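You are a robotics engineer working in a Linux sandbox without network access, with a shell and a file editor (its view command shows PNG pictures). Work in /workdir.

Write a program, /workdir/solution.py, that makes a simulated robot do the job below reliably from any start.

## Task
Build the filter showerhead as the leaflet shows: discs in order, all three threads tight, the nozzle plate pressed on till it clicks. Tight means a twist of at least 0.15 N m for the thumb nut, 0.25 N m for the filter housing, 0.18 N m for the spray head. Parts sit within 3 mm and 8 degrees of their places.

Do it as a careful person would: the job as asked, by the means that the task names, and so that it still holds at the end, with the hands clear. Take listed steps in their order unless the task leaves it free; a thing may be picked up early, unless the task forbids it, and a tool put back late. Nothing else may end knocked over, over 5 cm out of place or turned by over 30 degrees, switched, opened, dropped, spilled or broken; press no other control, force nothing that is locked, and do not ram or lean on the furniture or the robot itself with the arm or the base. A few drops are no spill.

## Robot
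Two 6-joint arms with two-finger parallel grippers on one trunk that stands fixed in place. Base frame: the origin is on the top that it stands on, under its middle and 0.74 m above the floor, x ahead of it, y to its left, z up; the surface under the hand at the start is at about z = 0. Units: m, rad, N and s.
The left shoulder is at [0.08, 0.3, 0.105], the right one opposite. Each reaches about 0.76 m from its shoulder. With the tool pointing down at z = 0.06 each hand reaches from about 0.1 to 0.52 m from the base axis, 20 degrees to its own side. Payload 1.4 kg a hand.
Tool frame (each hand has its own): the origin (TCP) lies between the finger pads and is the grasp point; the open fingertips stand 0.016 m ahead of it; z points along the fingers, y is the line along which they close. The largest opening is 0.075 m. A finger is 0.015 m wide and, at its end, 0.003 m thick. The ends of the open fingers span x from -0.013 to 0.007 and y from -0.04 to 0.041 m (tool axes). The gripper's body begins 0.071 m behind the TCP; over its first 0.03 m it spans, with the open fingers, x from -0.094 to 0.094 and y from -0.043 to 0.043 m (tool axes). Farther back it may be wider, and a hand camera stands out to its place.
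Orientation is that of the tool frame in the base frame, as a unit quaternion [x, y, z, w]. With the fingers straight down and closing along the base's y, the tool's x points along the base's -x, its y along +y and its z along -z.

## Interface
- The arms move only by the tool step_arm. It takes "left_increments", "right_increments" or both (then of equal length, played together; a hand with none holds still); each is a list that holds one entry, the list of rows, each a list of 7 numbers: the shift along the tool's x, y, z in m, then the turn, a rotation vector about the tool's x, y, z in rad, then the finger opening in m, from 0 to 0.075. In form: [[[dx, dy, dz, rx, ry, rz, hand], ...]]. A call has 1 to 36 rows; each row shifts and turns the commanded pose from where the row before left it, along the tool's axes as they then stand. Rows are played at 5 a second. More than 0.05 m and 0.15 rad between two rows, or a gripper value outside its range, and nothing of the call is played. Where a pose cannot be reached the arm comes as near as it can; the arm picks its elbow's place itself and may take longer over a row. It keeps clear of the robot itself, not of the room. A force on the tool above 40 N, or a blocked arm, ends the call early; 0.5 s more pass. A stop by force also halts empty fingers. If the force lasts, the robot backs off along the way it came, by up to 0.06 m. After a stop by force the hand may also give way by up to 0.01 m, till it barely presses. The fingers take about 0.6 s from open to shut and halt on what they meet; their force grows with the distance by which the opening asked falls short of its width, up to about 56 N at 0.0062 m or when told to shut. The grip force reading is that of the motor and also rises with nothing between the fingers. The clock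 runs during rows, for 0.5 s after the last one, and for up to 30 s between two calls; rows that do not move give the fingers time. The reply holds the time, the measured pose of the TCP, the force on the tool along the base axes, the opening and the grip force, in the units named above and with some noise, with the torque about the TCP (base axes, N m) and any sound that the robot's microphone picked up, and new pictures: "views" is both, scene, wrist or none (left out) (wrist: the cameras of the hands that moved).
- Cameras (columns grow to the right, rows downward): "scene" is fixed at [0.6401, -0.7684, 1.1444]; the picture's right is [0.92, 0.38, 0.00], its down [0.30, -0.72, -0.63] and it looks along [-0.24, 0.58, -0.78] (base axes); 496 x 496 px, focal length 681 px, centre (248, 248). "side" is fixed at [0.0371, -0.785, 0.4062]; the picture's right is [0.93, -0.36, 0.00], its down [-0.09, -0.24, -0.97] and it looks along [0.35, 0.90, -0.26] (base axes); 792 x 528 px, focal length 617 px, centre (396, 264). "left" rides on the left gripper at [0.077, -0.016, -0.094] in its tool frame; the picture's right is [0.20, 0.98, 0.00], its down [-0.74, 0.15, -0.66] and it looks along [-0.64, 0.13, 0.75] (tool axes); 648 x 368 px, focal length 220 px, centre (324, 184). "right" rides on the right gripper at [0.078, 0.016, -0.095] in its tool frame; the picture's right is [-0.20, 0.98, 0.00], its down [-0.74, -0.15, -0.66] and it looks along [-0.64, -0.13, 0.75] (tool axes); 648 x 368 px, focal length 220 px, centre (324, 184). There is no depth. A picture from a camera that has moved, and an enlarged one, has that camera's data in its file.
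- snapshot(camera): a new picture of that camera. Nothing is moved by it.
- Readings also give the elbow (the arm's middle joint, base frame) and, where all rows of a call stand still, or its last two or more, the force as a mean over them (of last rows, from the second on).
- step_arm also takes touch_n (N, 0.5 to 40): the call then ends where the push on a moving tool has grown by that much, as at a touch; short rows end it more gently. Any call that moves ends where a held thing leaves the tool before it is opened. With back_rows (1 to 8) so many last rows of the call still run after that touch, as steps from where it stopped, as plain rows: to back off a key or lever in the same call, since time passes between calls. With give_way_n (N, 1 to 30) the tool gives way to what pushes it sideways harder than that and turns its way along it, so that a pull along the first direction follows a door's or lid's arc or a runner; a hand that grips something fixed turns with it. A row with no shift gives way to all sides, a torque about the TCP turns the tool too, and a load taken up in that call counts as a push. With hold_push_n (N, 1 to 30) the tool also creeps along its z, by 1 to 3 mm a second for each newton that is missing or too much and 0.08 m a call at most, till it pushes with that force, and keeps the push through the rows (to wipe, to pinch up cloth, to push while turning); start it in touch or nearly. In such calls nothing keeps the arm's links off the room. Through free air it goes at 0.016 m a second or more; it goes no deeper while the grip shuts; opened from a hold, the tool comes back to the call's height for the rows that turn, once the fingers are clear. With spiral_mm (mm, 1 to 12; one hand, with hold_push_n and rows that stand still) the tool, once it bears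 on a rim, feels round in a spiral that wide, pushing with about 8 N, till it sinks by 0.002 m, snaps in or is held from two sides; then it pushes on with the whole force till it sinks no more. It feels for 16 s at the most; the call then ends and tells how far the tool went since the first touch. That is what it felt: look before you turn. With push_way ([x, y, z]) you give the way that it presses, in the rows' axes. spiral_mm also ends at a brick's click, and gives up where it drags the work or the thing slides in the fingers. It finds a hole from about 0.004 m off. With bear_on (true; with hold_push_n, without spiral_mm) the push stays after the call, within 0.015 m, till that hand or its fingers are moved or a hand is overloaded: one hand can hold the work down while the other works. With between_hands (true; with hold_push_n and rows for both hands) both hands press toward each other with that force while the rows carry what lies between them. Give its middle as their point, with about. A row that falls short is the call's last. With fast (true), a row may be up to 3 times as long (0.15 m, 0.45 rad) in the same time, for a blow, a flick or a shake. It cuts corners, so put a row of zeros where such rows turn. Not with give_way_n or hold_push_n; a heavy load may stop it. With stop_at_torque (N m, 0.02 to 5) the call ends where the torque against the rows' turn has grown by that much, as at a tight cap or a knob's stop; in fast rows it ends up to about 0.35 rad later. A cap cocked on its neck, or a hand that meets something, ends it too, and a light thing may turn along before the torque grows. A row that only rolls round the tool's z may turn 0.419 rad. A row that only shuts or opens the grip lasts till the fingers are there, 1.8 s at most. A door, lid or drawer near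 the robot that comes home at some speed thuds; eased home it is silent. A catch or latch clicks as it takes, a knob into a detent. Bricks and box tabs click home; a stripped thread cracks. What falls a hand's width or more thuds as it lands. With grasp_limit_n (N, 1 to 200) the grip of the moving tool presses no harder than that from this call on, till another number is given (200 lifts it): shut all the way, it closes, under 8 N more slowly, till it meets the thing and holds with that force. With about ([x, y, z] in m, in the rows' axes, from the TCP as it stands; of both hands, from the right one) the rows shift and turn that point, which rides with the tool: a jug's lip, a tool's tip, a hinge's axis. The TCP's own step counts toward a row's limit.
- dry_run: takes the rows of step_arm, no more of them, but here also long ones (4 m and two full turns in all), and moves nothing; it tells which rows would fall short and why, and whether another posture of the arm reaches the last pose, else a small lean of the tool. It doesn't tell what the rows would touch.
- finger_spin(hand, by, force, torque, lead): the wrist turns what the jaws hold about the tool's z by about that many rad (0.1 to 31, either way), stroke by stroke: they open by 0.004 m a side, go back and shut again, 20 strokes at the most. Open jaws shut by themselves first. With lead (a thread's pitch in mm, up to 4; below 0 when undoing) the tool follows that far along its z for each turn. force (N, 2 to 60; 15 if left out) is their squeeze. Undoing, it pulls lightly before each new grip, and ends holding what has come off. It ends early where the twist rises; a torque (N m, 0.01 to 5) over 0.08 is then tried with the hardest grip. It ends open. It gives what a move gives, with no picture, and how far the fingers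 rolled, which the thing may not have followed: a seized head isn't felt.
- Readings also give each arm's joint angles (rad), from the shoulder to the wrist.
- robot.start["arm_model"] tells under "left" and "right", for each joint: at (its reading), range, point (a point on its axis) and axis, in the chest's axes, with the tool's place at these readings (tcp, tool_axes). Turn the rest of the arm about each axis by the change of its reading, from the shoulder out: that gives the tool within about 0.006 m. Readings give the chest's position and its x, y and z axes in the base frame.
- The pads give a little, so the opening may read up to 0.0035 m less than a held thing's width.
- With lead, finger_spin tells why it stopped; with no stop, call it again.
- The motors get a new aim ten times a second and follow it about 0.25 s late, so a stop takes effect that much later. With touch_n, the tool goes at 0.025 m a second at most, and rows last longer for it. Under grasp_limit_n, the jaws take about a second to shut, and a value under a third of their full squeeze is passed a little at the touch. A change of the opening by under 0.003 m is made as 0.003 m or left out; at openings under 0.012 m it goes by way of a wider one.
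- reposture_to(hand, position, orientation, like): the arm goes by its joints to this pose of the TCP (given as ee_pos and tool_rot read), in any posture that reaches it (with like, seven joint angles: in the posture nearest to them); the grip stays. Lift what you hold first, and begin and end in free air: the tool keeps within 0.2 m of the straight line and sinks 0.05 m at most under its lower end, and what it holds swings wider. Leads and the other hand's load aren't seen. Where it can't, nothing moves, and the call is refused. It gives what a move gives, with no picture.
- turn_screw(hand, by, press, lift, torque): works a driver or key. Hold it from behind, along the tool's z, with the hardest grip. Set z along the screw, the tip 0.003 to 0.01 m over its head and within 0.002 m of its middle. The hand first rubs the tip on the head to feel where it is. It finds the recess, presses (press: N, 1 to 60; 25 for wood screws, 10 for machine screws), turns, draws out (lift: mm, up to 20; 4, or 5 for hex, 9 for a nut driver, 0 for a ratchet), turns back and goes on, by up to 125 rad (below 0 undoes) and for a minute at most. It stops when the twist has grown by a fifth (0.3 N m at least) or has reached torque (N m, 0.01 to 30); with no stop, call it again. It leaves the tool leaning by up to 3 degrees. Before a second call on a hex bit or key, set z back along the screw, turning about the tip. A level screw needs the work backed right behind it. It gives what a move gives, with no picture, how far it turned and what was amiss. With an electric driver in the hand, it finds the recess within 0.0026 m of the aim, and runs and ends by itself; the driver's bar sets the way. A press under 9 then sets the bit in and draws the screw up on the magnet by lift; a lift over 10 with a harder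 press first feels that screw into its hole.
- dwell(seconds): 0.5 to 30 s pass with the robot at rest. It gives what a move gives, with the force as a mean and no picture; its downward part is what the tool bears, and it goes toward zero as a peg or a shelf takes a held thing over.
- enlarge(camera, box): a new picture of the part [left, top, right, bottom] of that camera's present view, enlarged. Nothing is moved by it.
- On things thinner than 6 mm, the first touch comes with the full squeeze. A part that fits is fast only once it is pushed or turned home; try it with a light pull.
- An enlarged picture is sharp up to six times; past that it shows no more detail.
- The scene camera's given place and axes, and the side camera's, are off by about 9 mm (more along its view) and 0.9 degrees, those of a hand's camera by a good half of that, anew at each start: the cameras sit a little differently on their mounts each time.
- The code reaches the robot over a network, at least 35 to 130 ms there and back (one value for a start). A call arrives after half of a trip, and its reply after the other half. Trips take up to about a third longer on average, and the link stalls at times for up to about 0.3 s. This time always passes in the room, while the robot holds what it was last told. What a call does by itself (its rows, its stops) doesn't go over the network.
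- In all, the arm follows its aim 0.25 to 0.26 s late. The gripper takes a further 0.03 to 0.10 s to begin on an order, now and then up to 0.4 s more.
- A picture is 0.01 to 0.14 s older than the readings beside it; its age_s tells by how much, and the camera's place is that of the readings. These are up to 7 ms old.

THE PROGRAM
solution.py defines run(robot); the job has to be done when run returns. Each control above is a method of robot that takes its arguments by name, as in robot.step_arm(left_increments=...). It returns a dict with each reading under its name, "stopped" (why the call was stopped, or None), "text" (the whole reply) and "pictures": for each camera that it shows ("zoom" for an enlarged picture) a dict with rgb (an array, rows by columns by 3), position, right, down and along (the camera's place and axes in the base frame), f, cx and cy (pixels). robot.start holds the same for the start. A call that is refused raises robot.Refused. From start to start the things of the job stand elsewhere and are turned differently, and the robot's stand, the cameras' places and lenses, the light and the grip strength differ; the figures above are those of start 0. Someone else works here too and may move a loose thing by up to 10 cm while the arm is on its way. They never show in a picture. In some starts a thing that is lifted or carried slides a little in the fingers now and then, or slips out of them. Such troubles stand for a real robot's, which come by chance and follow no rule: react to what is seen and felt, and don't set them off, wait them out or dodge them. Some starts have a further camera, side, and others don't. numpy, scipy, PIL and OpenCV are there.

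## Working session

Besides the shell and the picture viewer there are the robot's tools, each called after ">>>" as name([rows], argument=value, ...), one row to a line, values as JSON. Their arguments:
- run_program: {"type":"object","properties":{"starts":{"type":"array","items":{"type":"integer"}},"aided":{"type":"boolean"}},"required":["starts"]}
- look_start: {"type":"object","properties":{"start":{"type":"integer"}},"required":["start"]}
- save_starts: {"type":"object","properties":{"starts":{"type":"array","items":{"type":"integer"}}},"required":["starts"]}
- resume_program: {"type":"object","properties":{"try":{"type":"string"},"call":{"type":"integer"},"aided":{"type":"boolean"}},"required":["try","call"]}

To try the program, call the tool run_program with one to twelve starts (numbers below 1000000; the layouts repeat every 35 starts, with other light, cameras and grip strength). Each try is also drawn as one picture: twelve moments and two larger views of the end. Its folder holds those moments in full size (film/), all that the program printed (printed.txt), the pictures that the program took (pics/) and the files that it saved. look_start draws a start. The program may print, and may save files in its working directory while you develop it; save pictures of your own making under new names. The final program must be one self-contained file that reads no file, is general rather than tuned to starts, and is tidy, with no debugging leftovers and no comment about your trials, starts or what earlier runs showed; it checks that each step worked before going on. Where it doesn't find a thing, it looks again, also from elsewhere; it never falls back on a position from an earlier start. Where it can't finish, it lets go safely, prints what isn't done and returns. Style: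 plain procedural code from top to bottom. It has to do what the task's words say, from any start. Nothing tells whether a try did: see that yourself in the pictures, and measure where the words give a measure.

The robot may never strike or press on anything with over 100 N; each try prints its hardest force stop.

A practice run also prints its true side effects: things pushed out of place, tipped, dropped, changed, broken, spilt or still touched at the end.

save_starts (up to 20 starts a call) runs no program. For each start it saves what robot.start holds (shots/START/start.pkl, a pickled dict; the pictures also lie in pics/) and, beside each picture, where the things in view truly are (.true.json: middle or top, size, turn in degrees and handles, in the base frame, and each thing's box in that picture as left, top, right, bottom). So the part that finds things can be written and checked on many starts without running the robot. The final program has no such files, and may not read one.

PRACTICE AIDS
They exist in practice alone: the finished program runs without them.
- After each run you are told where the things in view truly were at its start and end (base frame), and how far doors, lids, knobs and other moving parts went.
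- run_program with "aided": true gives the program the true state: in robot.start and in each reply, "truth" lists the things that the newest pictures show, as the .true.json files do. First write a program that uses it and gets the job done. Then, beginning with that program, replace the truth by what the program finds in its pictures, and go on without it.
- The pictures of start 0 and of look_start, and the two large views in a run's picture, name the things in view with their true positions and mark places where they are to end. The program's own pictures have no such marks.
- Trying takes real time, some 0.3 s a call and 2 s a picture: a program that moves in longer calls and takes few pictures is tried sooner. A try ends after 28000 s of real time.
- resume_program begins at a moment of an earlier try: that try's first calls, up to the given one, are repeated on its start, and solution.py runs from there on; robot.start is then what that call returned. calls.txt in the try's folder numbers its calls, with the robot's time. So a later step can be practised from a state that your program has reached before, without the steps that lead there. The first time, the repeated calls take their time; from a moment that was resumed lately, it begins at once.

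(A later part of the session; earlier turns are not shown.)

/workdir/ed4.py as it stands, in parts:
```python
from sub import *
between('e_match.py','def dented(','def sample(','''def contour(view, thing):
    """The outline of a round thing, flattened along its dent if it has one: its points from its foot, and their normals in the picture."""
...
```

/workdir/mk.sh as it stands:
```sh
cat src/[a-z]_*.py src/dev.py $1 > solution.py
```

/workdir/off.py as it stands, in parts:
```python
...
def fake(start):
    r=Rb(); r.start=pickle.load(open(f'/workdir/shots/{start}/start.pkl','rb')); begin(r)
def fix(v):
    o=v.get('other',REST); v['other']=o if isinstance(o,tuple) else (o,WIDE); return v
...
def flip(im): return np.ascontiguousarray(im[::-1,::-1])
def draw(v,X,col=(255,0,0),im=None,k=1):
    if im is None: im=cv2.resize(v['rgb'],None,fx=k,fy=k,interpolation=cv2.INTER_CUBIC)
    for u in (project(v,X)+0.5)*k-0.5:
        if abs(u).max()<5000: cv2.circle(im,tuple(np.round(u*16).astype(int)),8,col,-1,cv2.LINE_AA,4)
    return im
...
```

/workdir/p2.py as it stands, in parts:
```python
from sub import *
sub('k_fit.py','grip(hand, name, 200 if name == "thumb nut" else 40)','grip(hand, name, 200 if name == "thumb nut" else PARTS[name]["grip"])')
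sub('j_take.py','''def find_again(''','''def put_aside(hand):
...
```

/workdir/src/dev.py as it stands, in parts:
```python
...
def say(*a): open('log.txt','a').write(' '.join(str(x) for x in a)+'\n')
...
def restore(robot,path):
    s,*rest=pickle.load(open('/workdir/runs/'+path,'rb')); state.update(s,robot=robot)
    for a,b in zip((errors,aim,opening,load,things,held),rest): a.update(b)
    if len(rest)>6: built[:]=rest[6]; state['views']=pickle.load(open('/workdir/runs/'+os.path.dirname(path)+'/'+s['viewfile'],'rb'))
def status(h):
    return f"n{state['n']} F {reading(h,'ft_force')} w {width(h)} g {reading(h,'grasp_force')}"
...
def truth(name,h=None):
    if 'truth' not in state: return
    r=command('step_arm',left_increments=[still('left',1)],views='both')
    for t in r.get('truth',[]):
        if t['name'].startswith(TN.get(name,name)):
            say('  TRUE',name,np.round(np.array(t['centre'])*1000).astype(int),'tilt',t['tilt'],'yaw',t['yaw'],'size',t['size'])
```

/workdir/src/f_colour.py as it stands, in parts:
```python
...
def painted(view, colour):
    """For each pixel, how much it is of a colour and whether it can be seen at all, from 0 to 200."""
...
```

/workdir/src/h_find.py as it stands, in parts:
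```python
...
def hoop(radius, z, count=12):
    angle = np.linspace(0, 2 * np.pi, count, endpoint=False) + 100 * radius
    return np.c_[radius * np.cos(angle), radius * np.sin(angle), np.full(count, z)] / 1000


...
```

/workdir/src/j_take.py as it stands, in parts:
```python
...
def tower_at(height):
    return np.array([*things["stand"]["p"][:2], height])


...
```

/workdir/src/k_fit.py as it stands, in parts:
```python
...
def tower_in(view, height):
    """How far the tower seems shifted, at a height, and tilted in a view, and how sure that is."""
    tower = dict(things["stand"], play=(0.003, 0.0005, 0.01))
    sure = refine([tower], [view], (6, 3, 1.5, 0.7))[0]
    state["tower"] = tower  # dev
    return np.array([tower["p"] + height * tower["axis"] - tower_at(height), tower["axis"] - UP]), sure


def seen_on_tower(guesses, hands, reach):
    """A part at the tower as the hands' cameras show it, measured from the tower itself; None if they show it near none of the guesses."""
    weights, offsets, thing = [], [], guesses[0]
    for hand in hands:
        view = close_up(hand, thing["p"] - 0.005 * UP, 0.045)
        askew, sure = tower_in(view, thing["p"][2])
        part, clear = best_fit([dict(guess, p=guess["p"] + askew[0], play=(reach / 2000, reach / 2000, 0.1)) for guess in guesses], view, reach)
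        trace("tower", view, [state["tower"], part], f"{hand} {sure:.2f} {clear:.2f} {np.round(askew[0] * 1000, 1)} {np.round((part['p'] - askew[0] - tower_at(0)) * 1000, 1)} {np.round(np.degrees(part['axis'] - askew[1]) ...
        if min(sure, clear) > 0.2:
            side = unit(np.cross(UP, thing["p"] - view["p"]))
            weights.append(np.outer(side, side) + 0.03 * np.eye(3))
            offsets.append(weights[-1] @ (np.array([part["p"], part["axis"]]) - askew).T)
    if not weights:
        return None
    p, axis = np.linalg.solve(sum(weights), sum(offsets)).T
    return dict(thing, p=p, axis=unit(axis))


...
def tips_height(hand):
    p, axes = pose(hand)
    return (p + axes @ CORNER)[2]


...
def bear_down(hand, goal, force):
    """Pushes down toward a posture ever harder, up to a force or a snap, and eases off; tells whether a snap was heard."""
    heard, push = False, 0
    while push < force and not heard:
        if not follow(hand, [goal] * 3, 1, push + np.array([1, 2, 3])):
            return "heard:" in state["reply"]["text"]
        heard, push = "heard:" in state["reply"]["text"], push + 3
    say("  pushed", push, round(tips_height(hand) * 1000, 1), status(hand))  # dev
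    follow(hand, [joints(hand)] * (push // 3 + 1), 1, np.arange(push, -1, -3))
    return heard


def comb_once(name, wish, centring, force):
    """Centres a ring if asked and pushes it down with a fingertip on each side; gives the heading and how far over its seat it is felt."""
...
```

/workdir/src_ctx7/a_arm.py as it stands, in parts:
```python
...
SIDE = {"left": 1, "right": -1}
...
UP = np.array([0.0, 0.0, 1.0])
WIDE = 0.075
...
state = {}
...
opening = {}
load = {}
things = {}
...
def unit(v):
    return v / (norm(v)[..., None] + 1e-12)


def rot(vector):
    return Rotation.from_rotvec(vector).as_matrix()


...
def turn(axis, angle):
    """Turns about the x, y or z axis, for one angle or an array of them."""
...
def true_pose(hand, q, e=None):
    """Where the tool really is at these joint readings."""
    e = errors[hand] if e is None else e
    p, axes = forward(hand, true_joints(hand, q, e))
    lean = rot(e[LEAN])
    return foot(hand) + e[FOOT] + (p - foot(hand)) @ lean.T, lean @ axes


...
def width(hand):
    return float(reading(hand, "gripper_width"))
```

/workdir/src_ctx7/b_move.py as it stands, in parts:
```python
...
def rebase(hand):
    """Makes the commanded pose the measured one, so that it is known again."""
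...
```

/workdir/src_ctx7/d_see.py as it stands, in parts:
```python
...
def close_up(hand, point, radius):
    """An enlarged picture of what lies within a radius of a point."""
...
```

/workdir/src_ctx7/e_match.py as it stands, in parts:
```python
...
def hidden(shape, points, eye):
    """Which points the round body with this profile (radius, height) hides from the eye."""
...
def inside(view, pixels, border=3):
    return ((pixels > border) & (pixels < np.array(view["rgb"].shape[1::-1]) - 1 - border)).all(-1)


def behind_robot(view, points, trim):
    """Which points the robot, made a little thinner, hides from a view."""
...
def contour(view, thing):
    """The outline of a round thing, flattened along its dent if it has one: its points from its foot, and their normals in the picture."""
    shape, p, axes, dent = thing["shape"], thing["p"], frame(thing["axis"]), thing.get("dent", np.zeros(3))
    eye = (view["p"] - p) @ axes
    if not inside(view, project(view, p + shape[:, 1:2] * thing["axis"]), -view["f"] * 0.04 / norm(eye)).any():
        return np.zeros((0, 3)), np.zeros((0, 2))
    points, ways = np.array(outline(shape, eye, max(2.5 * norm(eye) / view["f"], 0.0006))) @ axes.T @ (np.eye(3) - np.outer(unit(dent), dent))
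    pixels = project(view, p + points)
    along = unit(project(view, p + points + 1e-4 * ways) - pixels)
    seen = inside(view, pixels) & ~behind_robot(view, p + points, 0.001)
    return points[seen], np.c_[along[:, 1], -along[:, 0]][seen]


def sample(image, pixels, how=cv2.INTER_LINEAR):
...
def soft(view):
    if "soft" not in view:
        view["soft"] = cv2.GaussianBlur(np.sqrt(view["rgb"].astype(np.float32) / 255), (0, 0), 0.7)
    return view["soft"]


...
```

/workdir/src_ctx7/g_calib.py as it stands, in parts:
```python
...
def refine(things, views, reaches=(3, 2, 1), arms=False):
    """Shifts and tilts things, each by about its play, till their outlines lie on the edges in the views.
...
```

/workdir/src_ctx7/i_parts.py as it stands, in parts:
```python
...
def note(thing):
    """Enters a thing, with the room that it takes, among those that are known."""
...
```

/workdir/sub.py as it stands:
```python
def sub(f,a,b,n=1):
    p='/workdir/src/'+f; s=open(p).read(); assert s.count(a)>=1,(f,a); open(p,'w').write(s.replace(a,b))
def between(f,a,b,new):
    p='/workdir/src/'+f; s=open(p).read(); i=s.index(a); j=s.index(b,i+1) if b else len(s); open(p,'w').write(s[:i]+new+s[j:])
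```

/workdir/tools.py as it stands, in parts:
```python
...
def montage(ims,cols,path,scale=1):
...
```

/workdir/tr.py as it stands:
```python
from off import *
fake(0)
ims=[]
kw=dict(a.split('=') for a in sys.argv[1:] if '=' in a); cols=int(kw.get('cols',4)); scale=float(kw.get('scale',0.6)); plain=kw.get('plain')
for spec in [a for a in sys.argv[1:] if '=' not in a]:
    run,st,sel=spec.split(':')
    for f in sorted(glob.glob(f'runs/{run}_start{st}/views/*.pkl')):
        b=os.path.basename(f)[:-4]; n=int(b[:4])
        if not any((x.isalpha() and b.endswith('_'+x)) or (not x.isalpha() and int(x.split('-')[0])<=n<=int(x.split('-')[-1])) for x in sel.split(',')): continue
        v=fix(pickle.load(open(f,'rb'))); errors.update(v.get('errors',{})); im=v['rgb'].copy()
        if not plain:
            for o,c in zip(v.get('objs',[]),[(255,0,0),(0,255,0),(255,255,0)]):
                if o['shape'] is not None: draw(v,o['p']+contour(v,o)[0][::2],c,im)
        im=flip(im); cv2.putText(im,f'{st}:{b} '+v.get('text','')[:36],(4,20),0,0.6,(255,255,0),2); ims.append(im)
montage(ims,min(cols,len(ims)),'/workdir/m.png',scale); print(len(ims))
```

View /workdir/m.png

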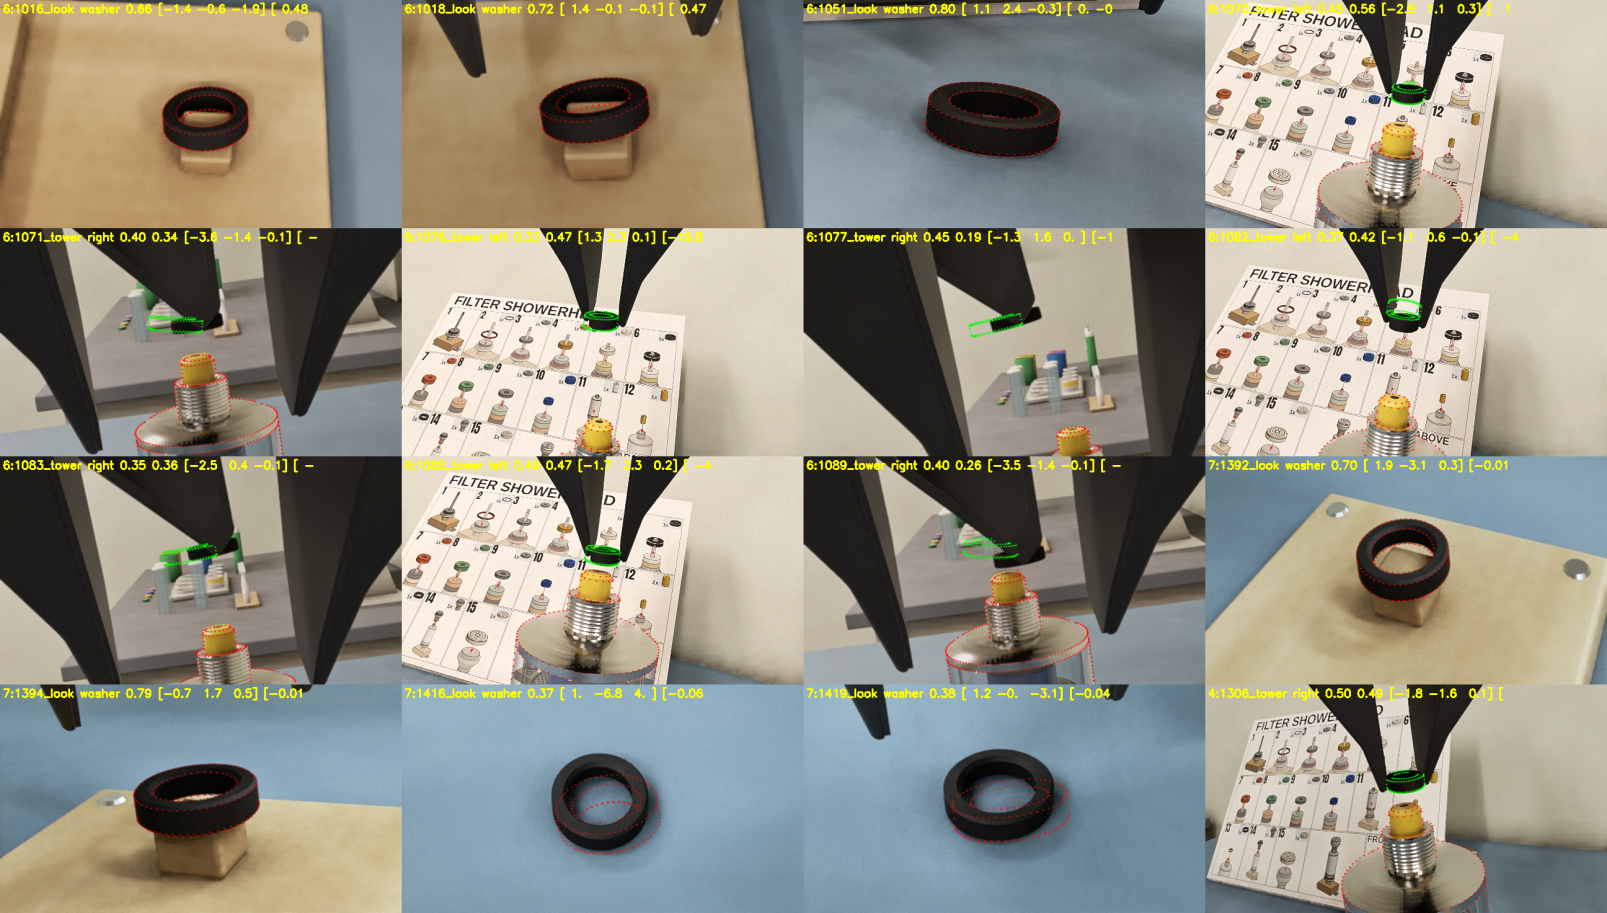

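```bash
cd /workdir; grep -B5 "left the tool" runs/052_start1/log.txt runs/054_start2/log.txt runs/054_start3/log.txt -h | cut -c1-170; echo; sed -n '/checkpoint survey/,/checkpoint seal/p' runs/054_start3/log.txt | grep -v "combed .* centred\|look\|tower" | cut -c1-150;  echo; sed -n '/checkpoint survey/,/checkpoint seal/p' runs/054_start7/log.txt | grep -v "combed .* centred\|look\|tower"| cut -c1-150
```

```text
  take [42. 66.] [ 231. -279.   16.] [-0.   -0.02  1.  ]
  look 1084 washer 0.76 [0.3 0.9 0.5] [-0.01 -0.02  1.  ]
  look 1086 washer 0.79 [-0.  -1.1  1. ] [ 0.   -0.01  1.  ]
  at [-0.9  0.3  0.5]
  grip n1094 F [-0.5  0.2  3.5] w 0.0148 g 5.7
STOP 1095 stopped in row 6 (right hand): the held thing left the tool; the commanded pose is now the measured one
--
  take [ 20. -54.] [228.  81.   0.] [0. 0. 1.]
  look 397 clay disc 0.84 [0.8 1.2 0.2] [0. 0. 1.]
  look 399 clay disc 0.88 [ 0.3  0.4 -0.1] [0. 0. 1.]
  at [-0.5  0.6  0.2]
  grip n406 F [0.1 0.2 0.5] w 0.0428 g 11.0
STOP 408 stopped in row 1 (left hand): the held thing left the tool; the commanded pose is now the measured one
--
  take [42. 66.] [ 460. -183.    0.] [0. 0. 1.]
  look 1021 flow limiter 0.85 [-0.6 -0.2  0.5] [0. 0. 1.]
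  look 1024 flow limiter 0.78 [0.3 0.  0.9] [0. 0. 1.]
  at [-1.6 -0.3 -2.2]
  grip n1030 F [-1.1  0.   0.7] w 0.012 g 11.5
STOP 1031 stopped in row 7 (right hand): the held thing left the tool; the commanded pose is now the measured one
--
  combed 136 centred
  combed 75.0
  pushed 6 72.4 n156 F [ 0.  -3.8 11.1] w 0.0497 g 0.0
  combed 158 9.9
  comb 163 left -24 0.73 [ 0.   1.9 -0.4]
STOP 171 stopped in row 6 (left hand): the held thing left the tool; the commanded pose is now the measured one

== checkpoint survey call 56 t 128.0 cpu 74 MB 461 wall 65329
seal left 0.19 shift (inf,)
  take [ 45. -42.] [256.  71.  16.] [-0.  0.  1.]
  at [ 0.9 -0.   0.1]
  grip n70 F [ 1.3 -0.9  0.3] w 0.0044 g 13.2
  off [ 0.6 -0.9 -0.1] [0.9 0.6]
  sunk [-1.   1.1 86.4] n78 F [ 0.2 -0.6  0.5] w 0.0044 g 12.3
  comb 87 left -24 0.73 [ 0.1  1.6 -0.3]
  centred 62.0 n96 F [-0.7  1.1 -0.2] w 0.0583 g 7.0 [10.4  8.8  6.4  5.2  4.2  2.3  0.8 -0.9]
  combed 74.3
  pushed 6 69.0 n119 F [-0.3  0.1  7.9] w 0.0495 g 0.1
  combed 121 6.1
  comb 126 left 42 0.69 [ 0.1 -0.5  0.5]
  centred 62.6 n134 F [-0.9  0.2  1.7] w 0.0581 g 9.1 [11.1  9.   6.4  5.4  4.2  2.1  0.5]
  combed 75.0
  pushed 6 72.4 n156 F [ 0.  -3.8 11.1] w 0.0497 g 0.0
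  combed 158 9.9
  comb 163 left -24 0.73 [ 0.   1.9 -0.4]
STOP 171 stopped in row 6 (left hand): the held thing left the tool; the commanded pose is now the measured one
  centred 61.1 n173 F [ 1.  -1.   0.4] w 0.0579 g 55.9 [ 9.1  7.8  5.6  5.3  3.1  2.  -0.7]
  combed 72.0
  pushed 9 65.6 n203 F [ 1.5 -1.4  9.1] w 0.0499 g 0.4
  combed 205 4.0
  comb 211 left -60 0.71 [-0.1 -0.5 -0.1]
  combed 74.0
  pushed 9 64.8 n230 F [ 0.9 -1.   9.8] w 0.0499 g 0.1
  combed 232 3.3
  comb 238 left 18 0.74 [-0.   0.   0.4]
  combed 73.3
  pushed 9 63.3 n258 F [ 0.2 -0.5 10.3] w 0.0499 g 0.0
  combed 260 1.3
  comb 265 left -60 0.69 [ 0.3  1.6 -0.6]
  combed 68.2
  pushed 6 64.1 n291 F [-0.2 -0.4  7.2] w 0.0499 g 0.1
  combed 293 0.8
== checkpoint seal call 294 t 450.0 cpu 77 MB 461 wall 65535

== checkpoint survey call 57 t 129.2 cpu 77 MB 455 wall 65315
seal right 0.22 shift (inf,)
  take [45.  0.] [ 299. -164.   17.] [-0.  0.  1.]
  at [ 0.  -0.3  0.5]
  grip n71 F [-0.4  0.3 -0.6] w 0.0043 g 12.1
  off [ 1.6 -0.  -0.4] [-0.1  0.7]
  sunk [-0.2  0.  85.7] n81 F [0.2 0.2 0.1] w 0.0043 g 11.9
  comb 90 right 42 0.58 [-0.8 -1.1  0.3]
  centred 61.9 n100 F [ 0.6 -0.1 -0.4] w 0.058 g 4.5 [ 9.2  8.6  7.1  5.9  5.4  3.6  1.9  1.5 -0.3]
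  combed 74.8
  pushed 6 73.0 n126 F [-3.8 -4.4 12.9] w 0.05 g 0.1
  combed 128 9.9
  comb 134 right 108 0.59 [-0.9 -0.   0.4]
  centred 61.8 n143 F [ 1.4  0.4 -0.1] w 0.0581 g 20.3 [11.9  9.4  8.3  6.1  4.8  3.1  1.3  0. ]
  combed 70.5
  pushed 6 68.6 n173 F [0.1 0.1 7.9] w 0.05 g 0.1
  combed 175 5.6
  comb 180 right 42 0.61 [-2.4  0.  -0. ]
  combed 76.0
  pushed 9 67.6 n199 F [0.4 0.6 9.8] w 0.0508 g 4.0
  combed 201 5.6
  comb 207 right 0 0.57 [-1.1 -0.4  0.7]
  combed 77.4
  pushed 9 73.8 n226 F [-1.4  1.7 12.7] w 0.0499 g 0.1
  combed 228 11.0
  comb 235 right 84 0.61 [-0.9 -0.3  0.3]
  centred 62.1 n244 F [1.1 0.  0.6] w 0.0583 g 7.0 [10.1  8.7  7.6  5.8  4.6  3.3  1.9 -0.3]
  combed 70.8
  pushed 9 66.7 n273 F [-0.5  0.5 10.2] w 0.0493 g 0.5
  combed 275 4.0
  comb 280 right 0 0.62 [-1.3 -0.3  0.7]
  combed 76.5
  pushed 9 64.4 n303 F [ 0.7 -0.3  9.8] w 0.0493 g 0.1
  combed 305 2.3
  comb 311 right 42 0.57 [-0.5 -1.4  0.1]
  combed 66.8
  pushed 9 63.3 n338 F [0.5 0.  8.4] w 0.0493 g 0.4
  combed 340 1.4
  comb 347 right 108 0.58 [-0.7 -0.4  0.3]
  combed 67.3
  pushed 6 64.9 n373 F [-0.5 -0.1  8.4] w 0.0493 g 0.0
  combed 375 1.0
== checkpoint seal call 376 t 517.4 cpu 80 MB 455 wall 65571
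```

```bash
cd /workdir; python3 tr.py 054:3:combed 054:7:combed cols=5 scale=0.5 plain=1
```

```text
20
```

View /workdir/m.png

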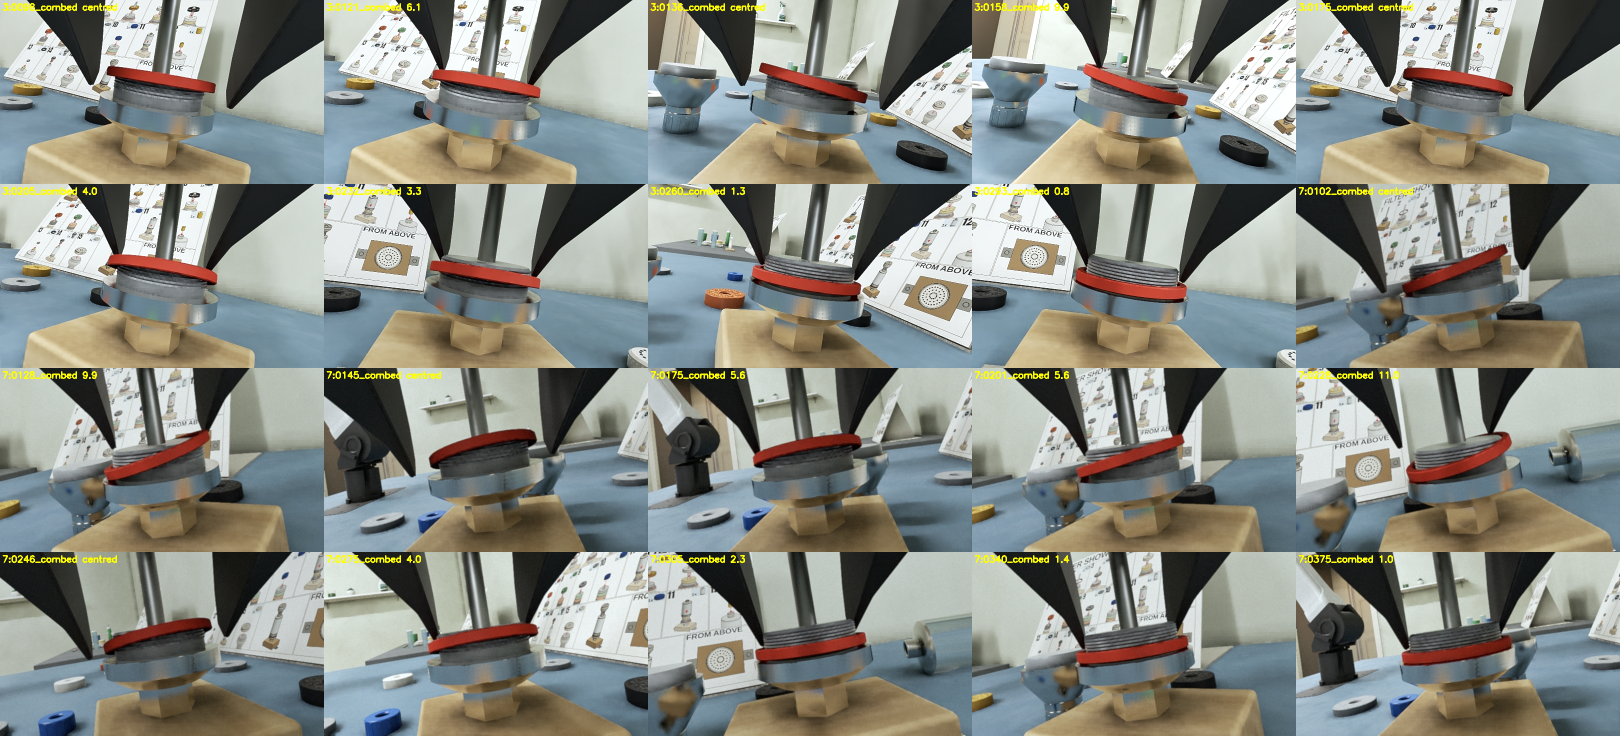

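```bash
cd /workdir; cat > t_seal.py <<'EOF'
from off import *
ims=[]
for d in sys.argv[1:]:
    run,st=d.split(':')[:2]; fake(0); restore(state['robot'],f'{run}_start{st}/ck_survey.pkl')
    T=[fix(pickle.load(open(f,'rb'))) for f in sorted(glob.glob(f'runs/{run}_start{st}/views/*_tower.pkl'))[:1]]
    ax=true_pose(T[0]['hand'],T[0]['q'])[1]; h=np.arctan2(ax[1,2],ax[0,2])
    v=fix(pickle.load(open(sorted(glob.glob(f'runs/{run}_start{st}/views/*_comb.pkl'))[0],'rb')))
    askew,sure=tower_in(v,0.07)
    G=[dict(things['seal'],p=tower_at(z)+askew[0],axis=unit(UP+a),play=(0.0015,0.003,0.1)) for z in (0.066,0.071) for a in np.vstack([np.zeros(3),hoop(220,0,6)])]
    S=[refine([g],[v],(3,1.5,0.7))[0] for g in G]; g=G[int(np.argmax(S))]
    a=g['axis']@turn(2,h); print(d,T[0]['hand'],round(np.degrees(h)),round(max(S),2),'p',np.round((g['p']-askew[0]-tower_at(0))@turn(2,h)*1000,1),'tilt',round(np.degrees(np.arccos(a[2])),1),'low side toward',round(np.degrees(np.arctan2(a[1],a[0]))))
    ims.append(flip(draw(v,g['p']+contour(v,g)[0])))
montage(ims,3,'m.png',0.6)
EOF
python3 t_seal.py 052:0 052:1 052:3 052:5 054:2 054:3 054:4 054:6 054:7; for d in 052_start0 052_start1 052_start3 052_start5 054_start2 054_start3 054_start4 054_start6 054_start7; do echo $d $(grep -m1 "sunk" runs/$d/log.txt | cut -c1-40) $(grep -m1 " combed [0-9.]*$" runs/$d/log.txt) $(grep -m1 "pushed" runs/$d/log.txt | cut -c1-45); done
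```

```text
052:0 left -48 0.5 p [-0.8 -0.3 67.1] tilt 1.1 low side toward 150
052:1 right 47 0.32 p [-0.2  1.  71.4] tilt 11.2 low side toward 160
052:3 left -24 0.3 p [ 0.1 -0.2 68.7] tilt 10.8 low side toward 113
052:5 right 41 0.61 p [-0.2  0.4 67. ] tilt 13.6 low side toward 176
054:2 right 24 0.29 p [-0.  -0.1 73.6] tilt 12.1 low side toward 177
054:3 left -24 0.3 p [ 0.3 -1.  69.1] tilt 11.5 low side toward 173
054:4 right 36 0.34 p [-1.1  0.5 63.2] tilt 2.3 low side toward 9
054:6 left -35 0.36 p [ 0.4 -0.7 65.3] tilt 12.4 low side toward 62
054:7 right 41 0.34 p [-0.1  1.  68.8] tilt 11.5 low side toward 104
052_start0 sunk [-0.2 0. 85.3] n90 F [-0.4 0.6 combed 73.1 pushed 6 67.6 n141 F [ 0.9 -1. 6.7] w 0.0
052_start1 sunk [ 0.5 -0.3 85.5] n86 F [1.3 0.4 1 combed 65.6 pushed 6 63.9 n132 F [ 0. -0.2 6.3] w 0.0
052_start3 sunk [-1. 1.2 83.9] n80 F [ 0.3 -0.7 combed 75.5 pushed 6 66.4 n115 F [ 1.1 -0.5 7.5] w 0.0
052_start5 sunk [-1.2 -0.3 85.6] n82 F [-0.1 0.1 combed 70.2 pushed 6 68.9 n131 F [-0.6 -0.5 8.7] w 0.0
054_start2 sunk [-0.9 -0.1 85.7] n82 F [-0.4 0.3 combed 67.3 pushed 6 64.5 n132 F [0.7 0.6 7.1] w 0.0498
054_start3 sunk [-1. 1.1 86.4] n78 F [ 0.2 -0.6 combed 74.3 pushed 6 69.0 n119 F [-0.3 0.1 7.9] w 0.0
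054_start4 sunk [ 0.4 0.2 86.4] n84 F [0.1 0.2 0 combed 69.1 pushed 6 65.8 n127 F [1. 0.6 5.7] w 0.0497
054_start6 sunk [ 1. -0.4 86. ] n77 F [0.6 0.5 0 combed 65.5 pushed 6 64.0 n121 F [ 0.8 -0.5 6.2] w 0.0
054_start7 sunk [-0.2 0. 85.7] n81 F [0.2 0.2 0 combed 74.8 pushed 6 73.0 n126 F [-3.8 -4.4 12.9] w 0.0
```

View /workdir/m.png

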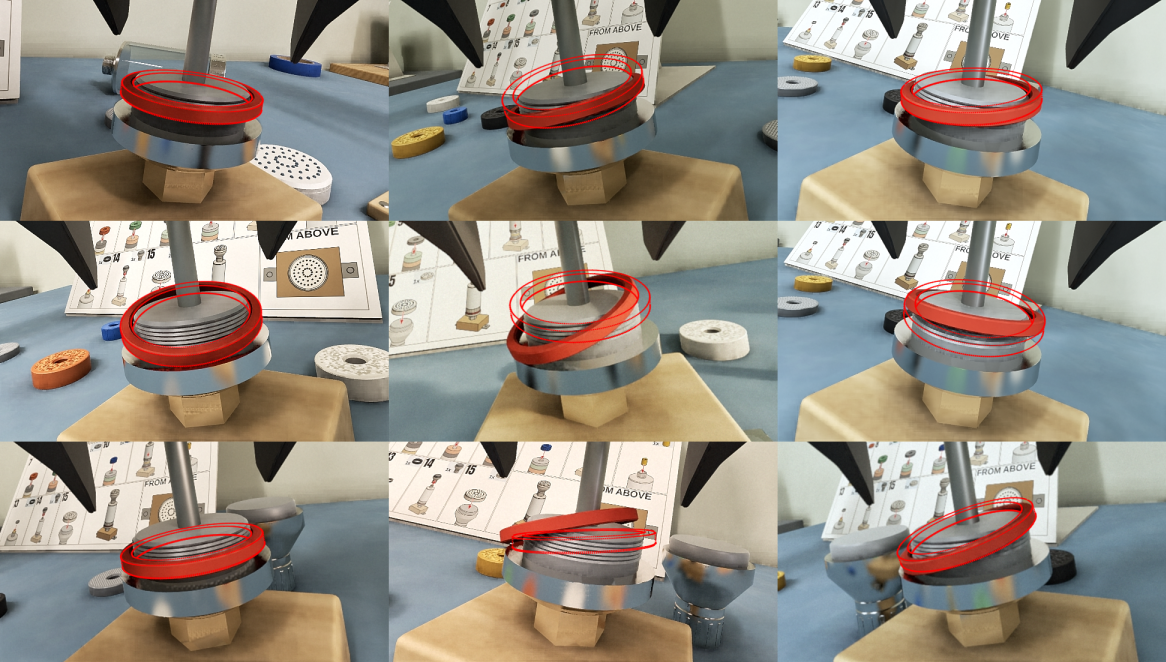

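```bash
cd /workdir; sed -n '76,92p' runs/054_start7/calls.txt | tr '\n' ';'; echo; sed -n '76,88p' runs/054_start3/calls.txt | tr '\n' ';'; cat > e50.py <<'EOF'
def resume(robot,table):
    t=robot.start['t']; path=min(table,key=lambda k:abs(table[k]-t))
    restore(robot,path); state['reply']=robot.start
    for h in SIDE: opening[h]=round(width(h),4) if width(h)<0.07 else WIDE; load[h]=(); rebase(h)
    say('resumed',path); return path
def run(robot):
    path=resume(robot,{'054_start7/ck_survey.pkl':T7,'054_start3/ck_survey.pkl':T3})
    name='seal'; note(dict(things[name],p=tower_at(0.07),axis=UP)); truth(name)
    first=None
    for k,(a,c,f) in enumerate(PLAN):
        h,m=comb_once(name,None if first is None else first+np.radians(a),c,f); first=h if first is None else first
        truth(name)
    print(''.join(l for l in open('log.txt') if l.startswith(('  comb ','  pushed','  TRUE','STOP')) or l.startswith('  combed') and 'centred' not in l))
PLAN=[(0,False,15),(90,False,15),(0,False,15)]
EOF
```

```text
76 184.6 s enlarge;77 185.2 s enlarge;78 186.7 s step_arm;79 188.1 s step_arm;80 189.4 s step_arm;81 190.2 s step_arm;82 191.7 s step_arm;83 194.9 s step_arm;84 197.4 s step_arm;85 198.8 s step_arm;86 199.9 s step_arm;87 203.3 s step_arm;88 204.6 s step_arm;89 206.0 s step_arm;90 206.0 s enlarge;91 207.7 s step_arm;92 208.4 s step_arm;
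76 183.8 s enlarge;77 185.5 s step_arm;78 186.3 s step_arm;79 187.8 s step_arm;80 191.1 s step_arm;81 194.3 s step_arm;82 195.8 s step_arm;83 197.5 s step_arm;84 200.9 s step_arm;85 202.4 s step_arm;86 203.8 s step_arm;87 204.0 s enlarge;88 205.7 s step_arm;
```

```bash
cd /workdir; sed -i 's/T7/194.9/; s/T3/191.1/' e50.py; python3 - <<'EOF'
from sub import *
sub('k_fit.py','''        heard, push = "heard:" in state["reply"]["text"], push + 3
    say("  pushed", push, round(tips_height(hand) * 1000, 1), status(hand))  # dev''','''        heard, push = "heard:" in state["reply"]["text"], push + 3
        state["zs"] = state.get("zs", [])[:push // 3 - 1] + [round(float(tips_height(hand)) * 1000, 1)]  # dev
    say("  pushed", push, state["zs"], status(hand))  # dev''')
EOF
sh mk.sh e50.py
```

```text
(no output)
```

>>> resume_program(try="054_start7", call=83, aided=true)

```text
start 7: the program ran to its end; ended at 312 s after 100 calls; force stops 0; side effects: none; picture: runs/055_start7/film.png
truly, at the start (base frame, m): housing seal middle [0.29, -0.165, 0.02], turned -90.0 degrees; mesh screen middle [0.215, 0.116, 0.004], turned 172.0 degrees; copper filter disc middle [0.394, 0.29, 0.007], turned -133.0 degrees; calcium filter disc middle [0.272, 0.276, 0.007], turned 45.0 degrees; carbon filter disc middle [0.494, 0.024, 0.007], turned 119.0 degrees; clay filter disc middle [0.34, 0.419, 0.007], turned 132.0 degrees; zeolite filter disc middle [0.263, -0.074, 0.007], turned -92.0 degrees; mesh screen middle [0.497, 0.189, 0.004], turned 32.0 degrees; flow limiter middle [0.224, -0.001, 0.01], turned 31.0 degrees; rubber washer middle [0.29, -0.23, 0.02], turned -90.0 degrees; filter housing middle [0.465, -0.185, 0.029], turned 103.0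 degrees; spray head middle [0.384, 0.094, 0.031], turned 178.0 degrees; nozzle plate middle [0.502, -0.38, 0.007], turned -119.0 degrees; leaflet middle [0.66, 0.247, 0.133], turned -91.0 degrees; masking tape middle [0.68, -0.56, 0.013], turned -95.0 degrees
truly, at the end (base frame, m): housing seal middle [0.359, 0.001, 0.069], turned -47.0 degrees; mesh screen middle [0.215, 0.116, 0.004], turned 172.0 degrees; copper filter disc middle [0.394, 0.29, 0.007], turned -133.0 degrees; calcium filter disc middle [0.272, 0.276, 0.007], turned 45.0 degrees; carbon filter disc middle [0.494, 0.024, 0.007], turned 119.0 degrees; clay filter disc middle [0.34, 0.419, 0.007], turned 132.0 degrees; zeolite filter disc middle [0.263, -0.074, 0.007], turned -92.0 degrees; mesh screen middle [0.497, 0.189, 0.004], turned 32.0 degrees; flow limiter middle [0.224, -0.001, 0.01], turned 31.0 degrees; rubber washer middle [0.29, -0.23, 0.02], turned -90.0 degrees; thumb nut middle [0.284, 0.092, 0.007], turned -58.0 degrees; filter housing middle [0.465, -0.185, 0.029], turned 103.0 degrees; spray head middle [0.384, 0.094, 0.031], turned 178.0 degrees; nozzle plate middle [0.502, -0.38, 0.007], turned -119.0 degrees; leaflet middle [0.66, 0.247, 0.133], turned -91.0 degrees
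  TRUE seal [360   1  69] tilt 13 yaw -47.0 size [0.059, 0.059, 0.005]
  comb 66 right 42 0.58 [-1.  -0.9  0.3]
  combed 77.7
  pushed 15 [70.9, 69.3, 67.0, 65.3, 63.7] n88 F [ 2.6  1.3 14.5] w 0.0513 g 6.7
  combed 90 3.0
  TRUE seal [359   1  69] tilt 13 yaw -46.0 size [0.059, 0.059, 0.005]
  comb 97 right 108 0.57 [-1.1 -0.2  0.5]
  combed 72.4
  pushed 15 [71.9, 68.8, 67.9, 67.0, 65.9] n123 F [-1.5  2.5 14.5] w 0.05 g 0.0
  combed 125 4.4
  TRUE seal [359   1  68] tilt 12 yaw -47.0 size [0.059, 0.059, 0.005]
  comb 132 right 42 0.58 [-1.4 -0.2  0.3]
  combed 76.4
  pushed 15 [74.8, 68.6, 66.9, 64.8, 63.6] n153 F [ 1.   0.8 14.2] w 0.0511 g 6.7
  combed 155 2.8
  TRUE seal [359   1  69] tilt 12 yaw -47.0 size [0.059, 0.059, 0.005]
```

>>> resume_program(try="054_start3", call=80, aided=true)

```text
start 3: the program ran to its end; ended at 325 s after 104 calls; force stops 0; side effects: none; picture: runs/056_start3/film.png
truly, at the start (base frame, m): housing seal middle [0.265, 0.067, 0.02], turned -135.0 degrees; mesh screen middle [0.555, 0.459, 0.004], turned -16.0 degrees; copper filter disc middle [0.74, 0.249, 0.007], turned -42.0 degrees; calcium filter disc middle [0.394, 0.397, 0.007], turned -140.0 degrees; carbon filter disc middle [0.605, 0.135, 0.007], turned -70.0 degrees; clay filter disc middle [0.524, 0.27, 0.007], turned -133.0 degrees; zeolite filter disc middle [0.3, 0.194, 0.007], turned 58.0 degrees; mesh screen middle [0.641, 0.248, 0.004], turned -117.0 degrees; flow limiter middle [0.267, -0.111, 0.01], turned 127.0 degrees; rubber washer middle [0.217, 0.02, 0.019], turned -132.0 degrees; thumb nut middle [0.652, 0.366, 0.007], turned 66.0 degrees; filter housing middle [0.161, -0.137, 0.029], turned -101.0 degrees; spray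 head middle [0.409, 0.28, 0.031], turned -140.0 degrees; nozzle plate middle [0.335, -0.009, 0.007], turned 178.0 degrees; masking tape middle [0.262, -0.488, 0.013], turned -140.0 degrees
truly, at the end (base frame, m): housing seal middle [0.431, 0.134, 0.068], turned -111.0 degrees; mesh screen middle [0.555, 0.459, 0.004], turned -16.0 degrees; copper filter disc middle [0.74, 0.249, 0.007], turned -42.0 degrees; calcium filter disc middle [0.394, 0.397, 0.007], turned -140.0 degrees; carbon filter disc middle [0.605, 0.135, 0.007], turned -70.0 degrees; clay filter disc middle [0.524, 0.27, 0.007], turned -133.0 degrees; zeolite filter disc middle [0.3, 0.194, 0.007], turned 58.0 degrees; mesh screen middle [0.641, 0.248, 0.004], turned -117.0 degrees; flow limiter middle [0.267, -0.111, 0.01], turned 127.0 degrees; rubber washer middle [0.217, 0.02, 0.019], turned -132.0 degrees; thumb nut middle [0.652, 0.366, 0.007], turned 66.0 degrees; filter housing middle [0.161, -0.137, 0.029], turned -101.0 degrees; spray head middle [0.409, 0.28, 0.031], turned -140.0 degrees; nozzle plate middle [0.335, -0.009, 0.007], turned 178.0 degrees; masking tape middle [0.262, -0.488, 0.013], turned -140.0 degrees; leaflet middle [0.819, 0.108, 0.133], turned -132.0 degrees
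  TRUE seal [432 133  72] tilt 4 yaw -111.0 size [0.059, 0.059, 0.005]
  comb 65 left -24 0.72 [ 0.5  1.8 -0.4]
  combed 74.4
  pushed 15 [72.7, 68.9, 65.7, 64.4, 63.0] n85 F [ 1.8 -1.5 13.4] w 0.0502 g 0.4
  combed 87 2.5
  TRUE seal [431 133  68] tilt 11 yaw -111.0 size [0.059, 0.059, 0.005]
  comb 96 left 42 0.68 [0.8 0.9 0.8]
  combed 74.3
  pushed 15 [73.0, 71.6, 70.4, 69.2, 66.5] n119 F [ 0.3  0.  15.5] w 0.0515 g 8.9
  combed 121 6.1
  TRUE seal [432 133  68] tilt 11 yaw -111.0 size [0.059, 0.059, 0.005]
  comb 129 left -24 0.68 [ 0.2  1.6 -0.5]
  combed 71.3
  pushed 15 [69.4, 67.0, 65.0, 64.0, 63.0] n156 F [ 1.8 -0.5 13.8] w 0.0499 g 0.4
  combed 158 3.2
  TRUE seal [431 134  68] tilt 10 yaw -111.0 size [0.059, 0.059, 0.005]
```

```bash
cd /workdir
cat > p4.py <<'EOF'
from sub import *
sub('e_match.py','''    seen = inside(view, pixels) & ~behind_robot(view, p + points, 0.001)
''','''    seen = inside(view, pixels) & ~behind_robot(view, p + points, 0.001)
    if "tower" in view:
        seen &= ~hidden(view["tower"]["shape"], p + points - view["tower"]["p"], view["p"] - view["tower"]["p"])
''')
sub('k_fit.py','''def seen_on_tower(''','''def tower_view(hand, point):
    """A close-up at the tower, with the camera placed by the tower itself; None if that is not made out."""
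    view = close_up(hand, point - 0.005 * UP, 0.045)
    return anchored(view)


def anchored(view):
    tower = dict(things["stand"], play=(0.003, 0.0005, 0.01))
    sure = refine([tower], [view], (6, 3, 1.5, 0.7))[0]
    back = rot(np.cross(tower["axis"], UP))
    state["sure"] = sure  # dev
    return dict(view, p=tower_at(0) + back @ (view["p"] - tower["p"]), R=back @ view["R"], tower=things["stand"]) if sure > 0.2 else None


def seen_on_tower(''')
EOF
python3 p4.py; cat > t_seal.py <<'EOF'
from off import *
ims=[]
for d in sys.argv[1:]:
    run,st,k=(d.split(':')+['0'])[:3]; fake(0); restore(state['robot'],f'{"054" if run>"054" else run}_start{st}/ck_survey.pkl')
    v=anchored(fix(pickle.load(open(sorted(glob.glob(f'runs/{run}_start{st}/views/*_comb.pkl'))[int(k)],'rb')))); t0=time.time()
    v.pop('grain',0); red=painted(v,'red')[...,:1].astype(np.float32)/200
    v['soft']=soft(v)*red+0.7*(1-red)
    G=[dict(things['seal'],p=tower_at(z),axis=unit(UP+a),play=(0.0015,0.003,0.1)) for z,a in [(0.061,0),(0.07,0)]+[(0.067,a) for a in hoop(230,0,6)]]
    S=[refine([g],[v],(4,2.5,1.5,0.7))[0] for g in G]; g=G[int(np.argmax(S))]
    a=g['axis']; print(d,np.round(S,2),'p',np.round((g['p']-tower_at(0))*1000,1),'tilt',round(np.degrees(np.arccos(a[2])),1),'low',round(np.degrees(np.arctan2(a[1],a[0]))),round(time.time()-t0,1))
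    ims.append(flip(draw(v,g['p']+contour(v,g)[0],(0,255,0))))
montage(ims,3,'m.png',0.6)
EOF
python3 t_seal.py 052:0 052:1 052:3 052:5 054:2 054:3 054:4 054:6 054:7 056:3:1 056:3:2 055:7:1
```

```text
052:0 [0.25 0.75 0.14 0.21 0.26 0.27 0.2  0.22] p [-0.8  0.5 67. ] tilt 1.1 low 87 0.7
052:1 [0.17 0.23 0.18 0.11 0.12 0.15 0.36 0.26] p [ 0.6 -0.6 64.4] tilt 10.0 low 87 0.7
052:3 [0.23 0.26 0.13 0.14 0.17 0.27 0.38 0.21] p [-0.5 -0.2 65.8] tilt 10.7 low 71 0.7
052:5 [0.38 0.29 0.76 0.35 0.22 0.17 0.23 0.26] p [-0.2  0.3 66.8] tilt 13.7 low -143 0.7
054:2 [0.16 0.18 0.15 0.06 0.05 0.17 0.29 0.21] p [-0.5  3.2 68. ] tilt 12.9 low 91 0.7
054:3 [0.11 0.73 0.12 0.21 0.32 0.24 0.1  0.12] p [ 0.5 -1.4 69. ] tilt 4.2 low -28 0.7
054:4 [0.62 0.26 0.28 0.18 0.13 0.24 0.24 0.21] p [-1.1 -0.3 63.7] tilt 0.3 low 145 0.7
054:6 [0.13 0.1  0.01 0.05 0.14 0.19 0.11 0.06] p [ 0.2  0.2 69.5] tilt 13.3 low 23 0.7
054:7 [0.17 0.17 0.17 0.1  0.07 0.08 0.27 0.61] p [-0.3  0.5 66.3] tilt 12.6 low 123 0.8
056:3:1 [0.15 0.21 0.11 0.23 0.58 0.21 0.07 0.08] p [-0.5 -0.7 65.3] tilt 10.7 low -35 0.7
056:3:2 [0.17 0.32 0.11 0.17 0.73 0.19 0.09 0.07] p [-0.  -0.6 65.2] tilt 11.3 low -35 0.7
055:7:1 [0.05 0.15 0.12 0.07 0.07 0.05 0.17 0.51] p [-0.3  0.1 66.9] tilt 13.1 low 124 0.7
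```

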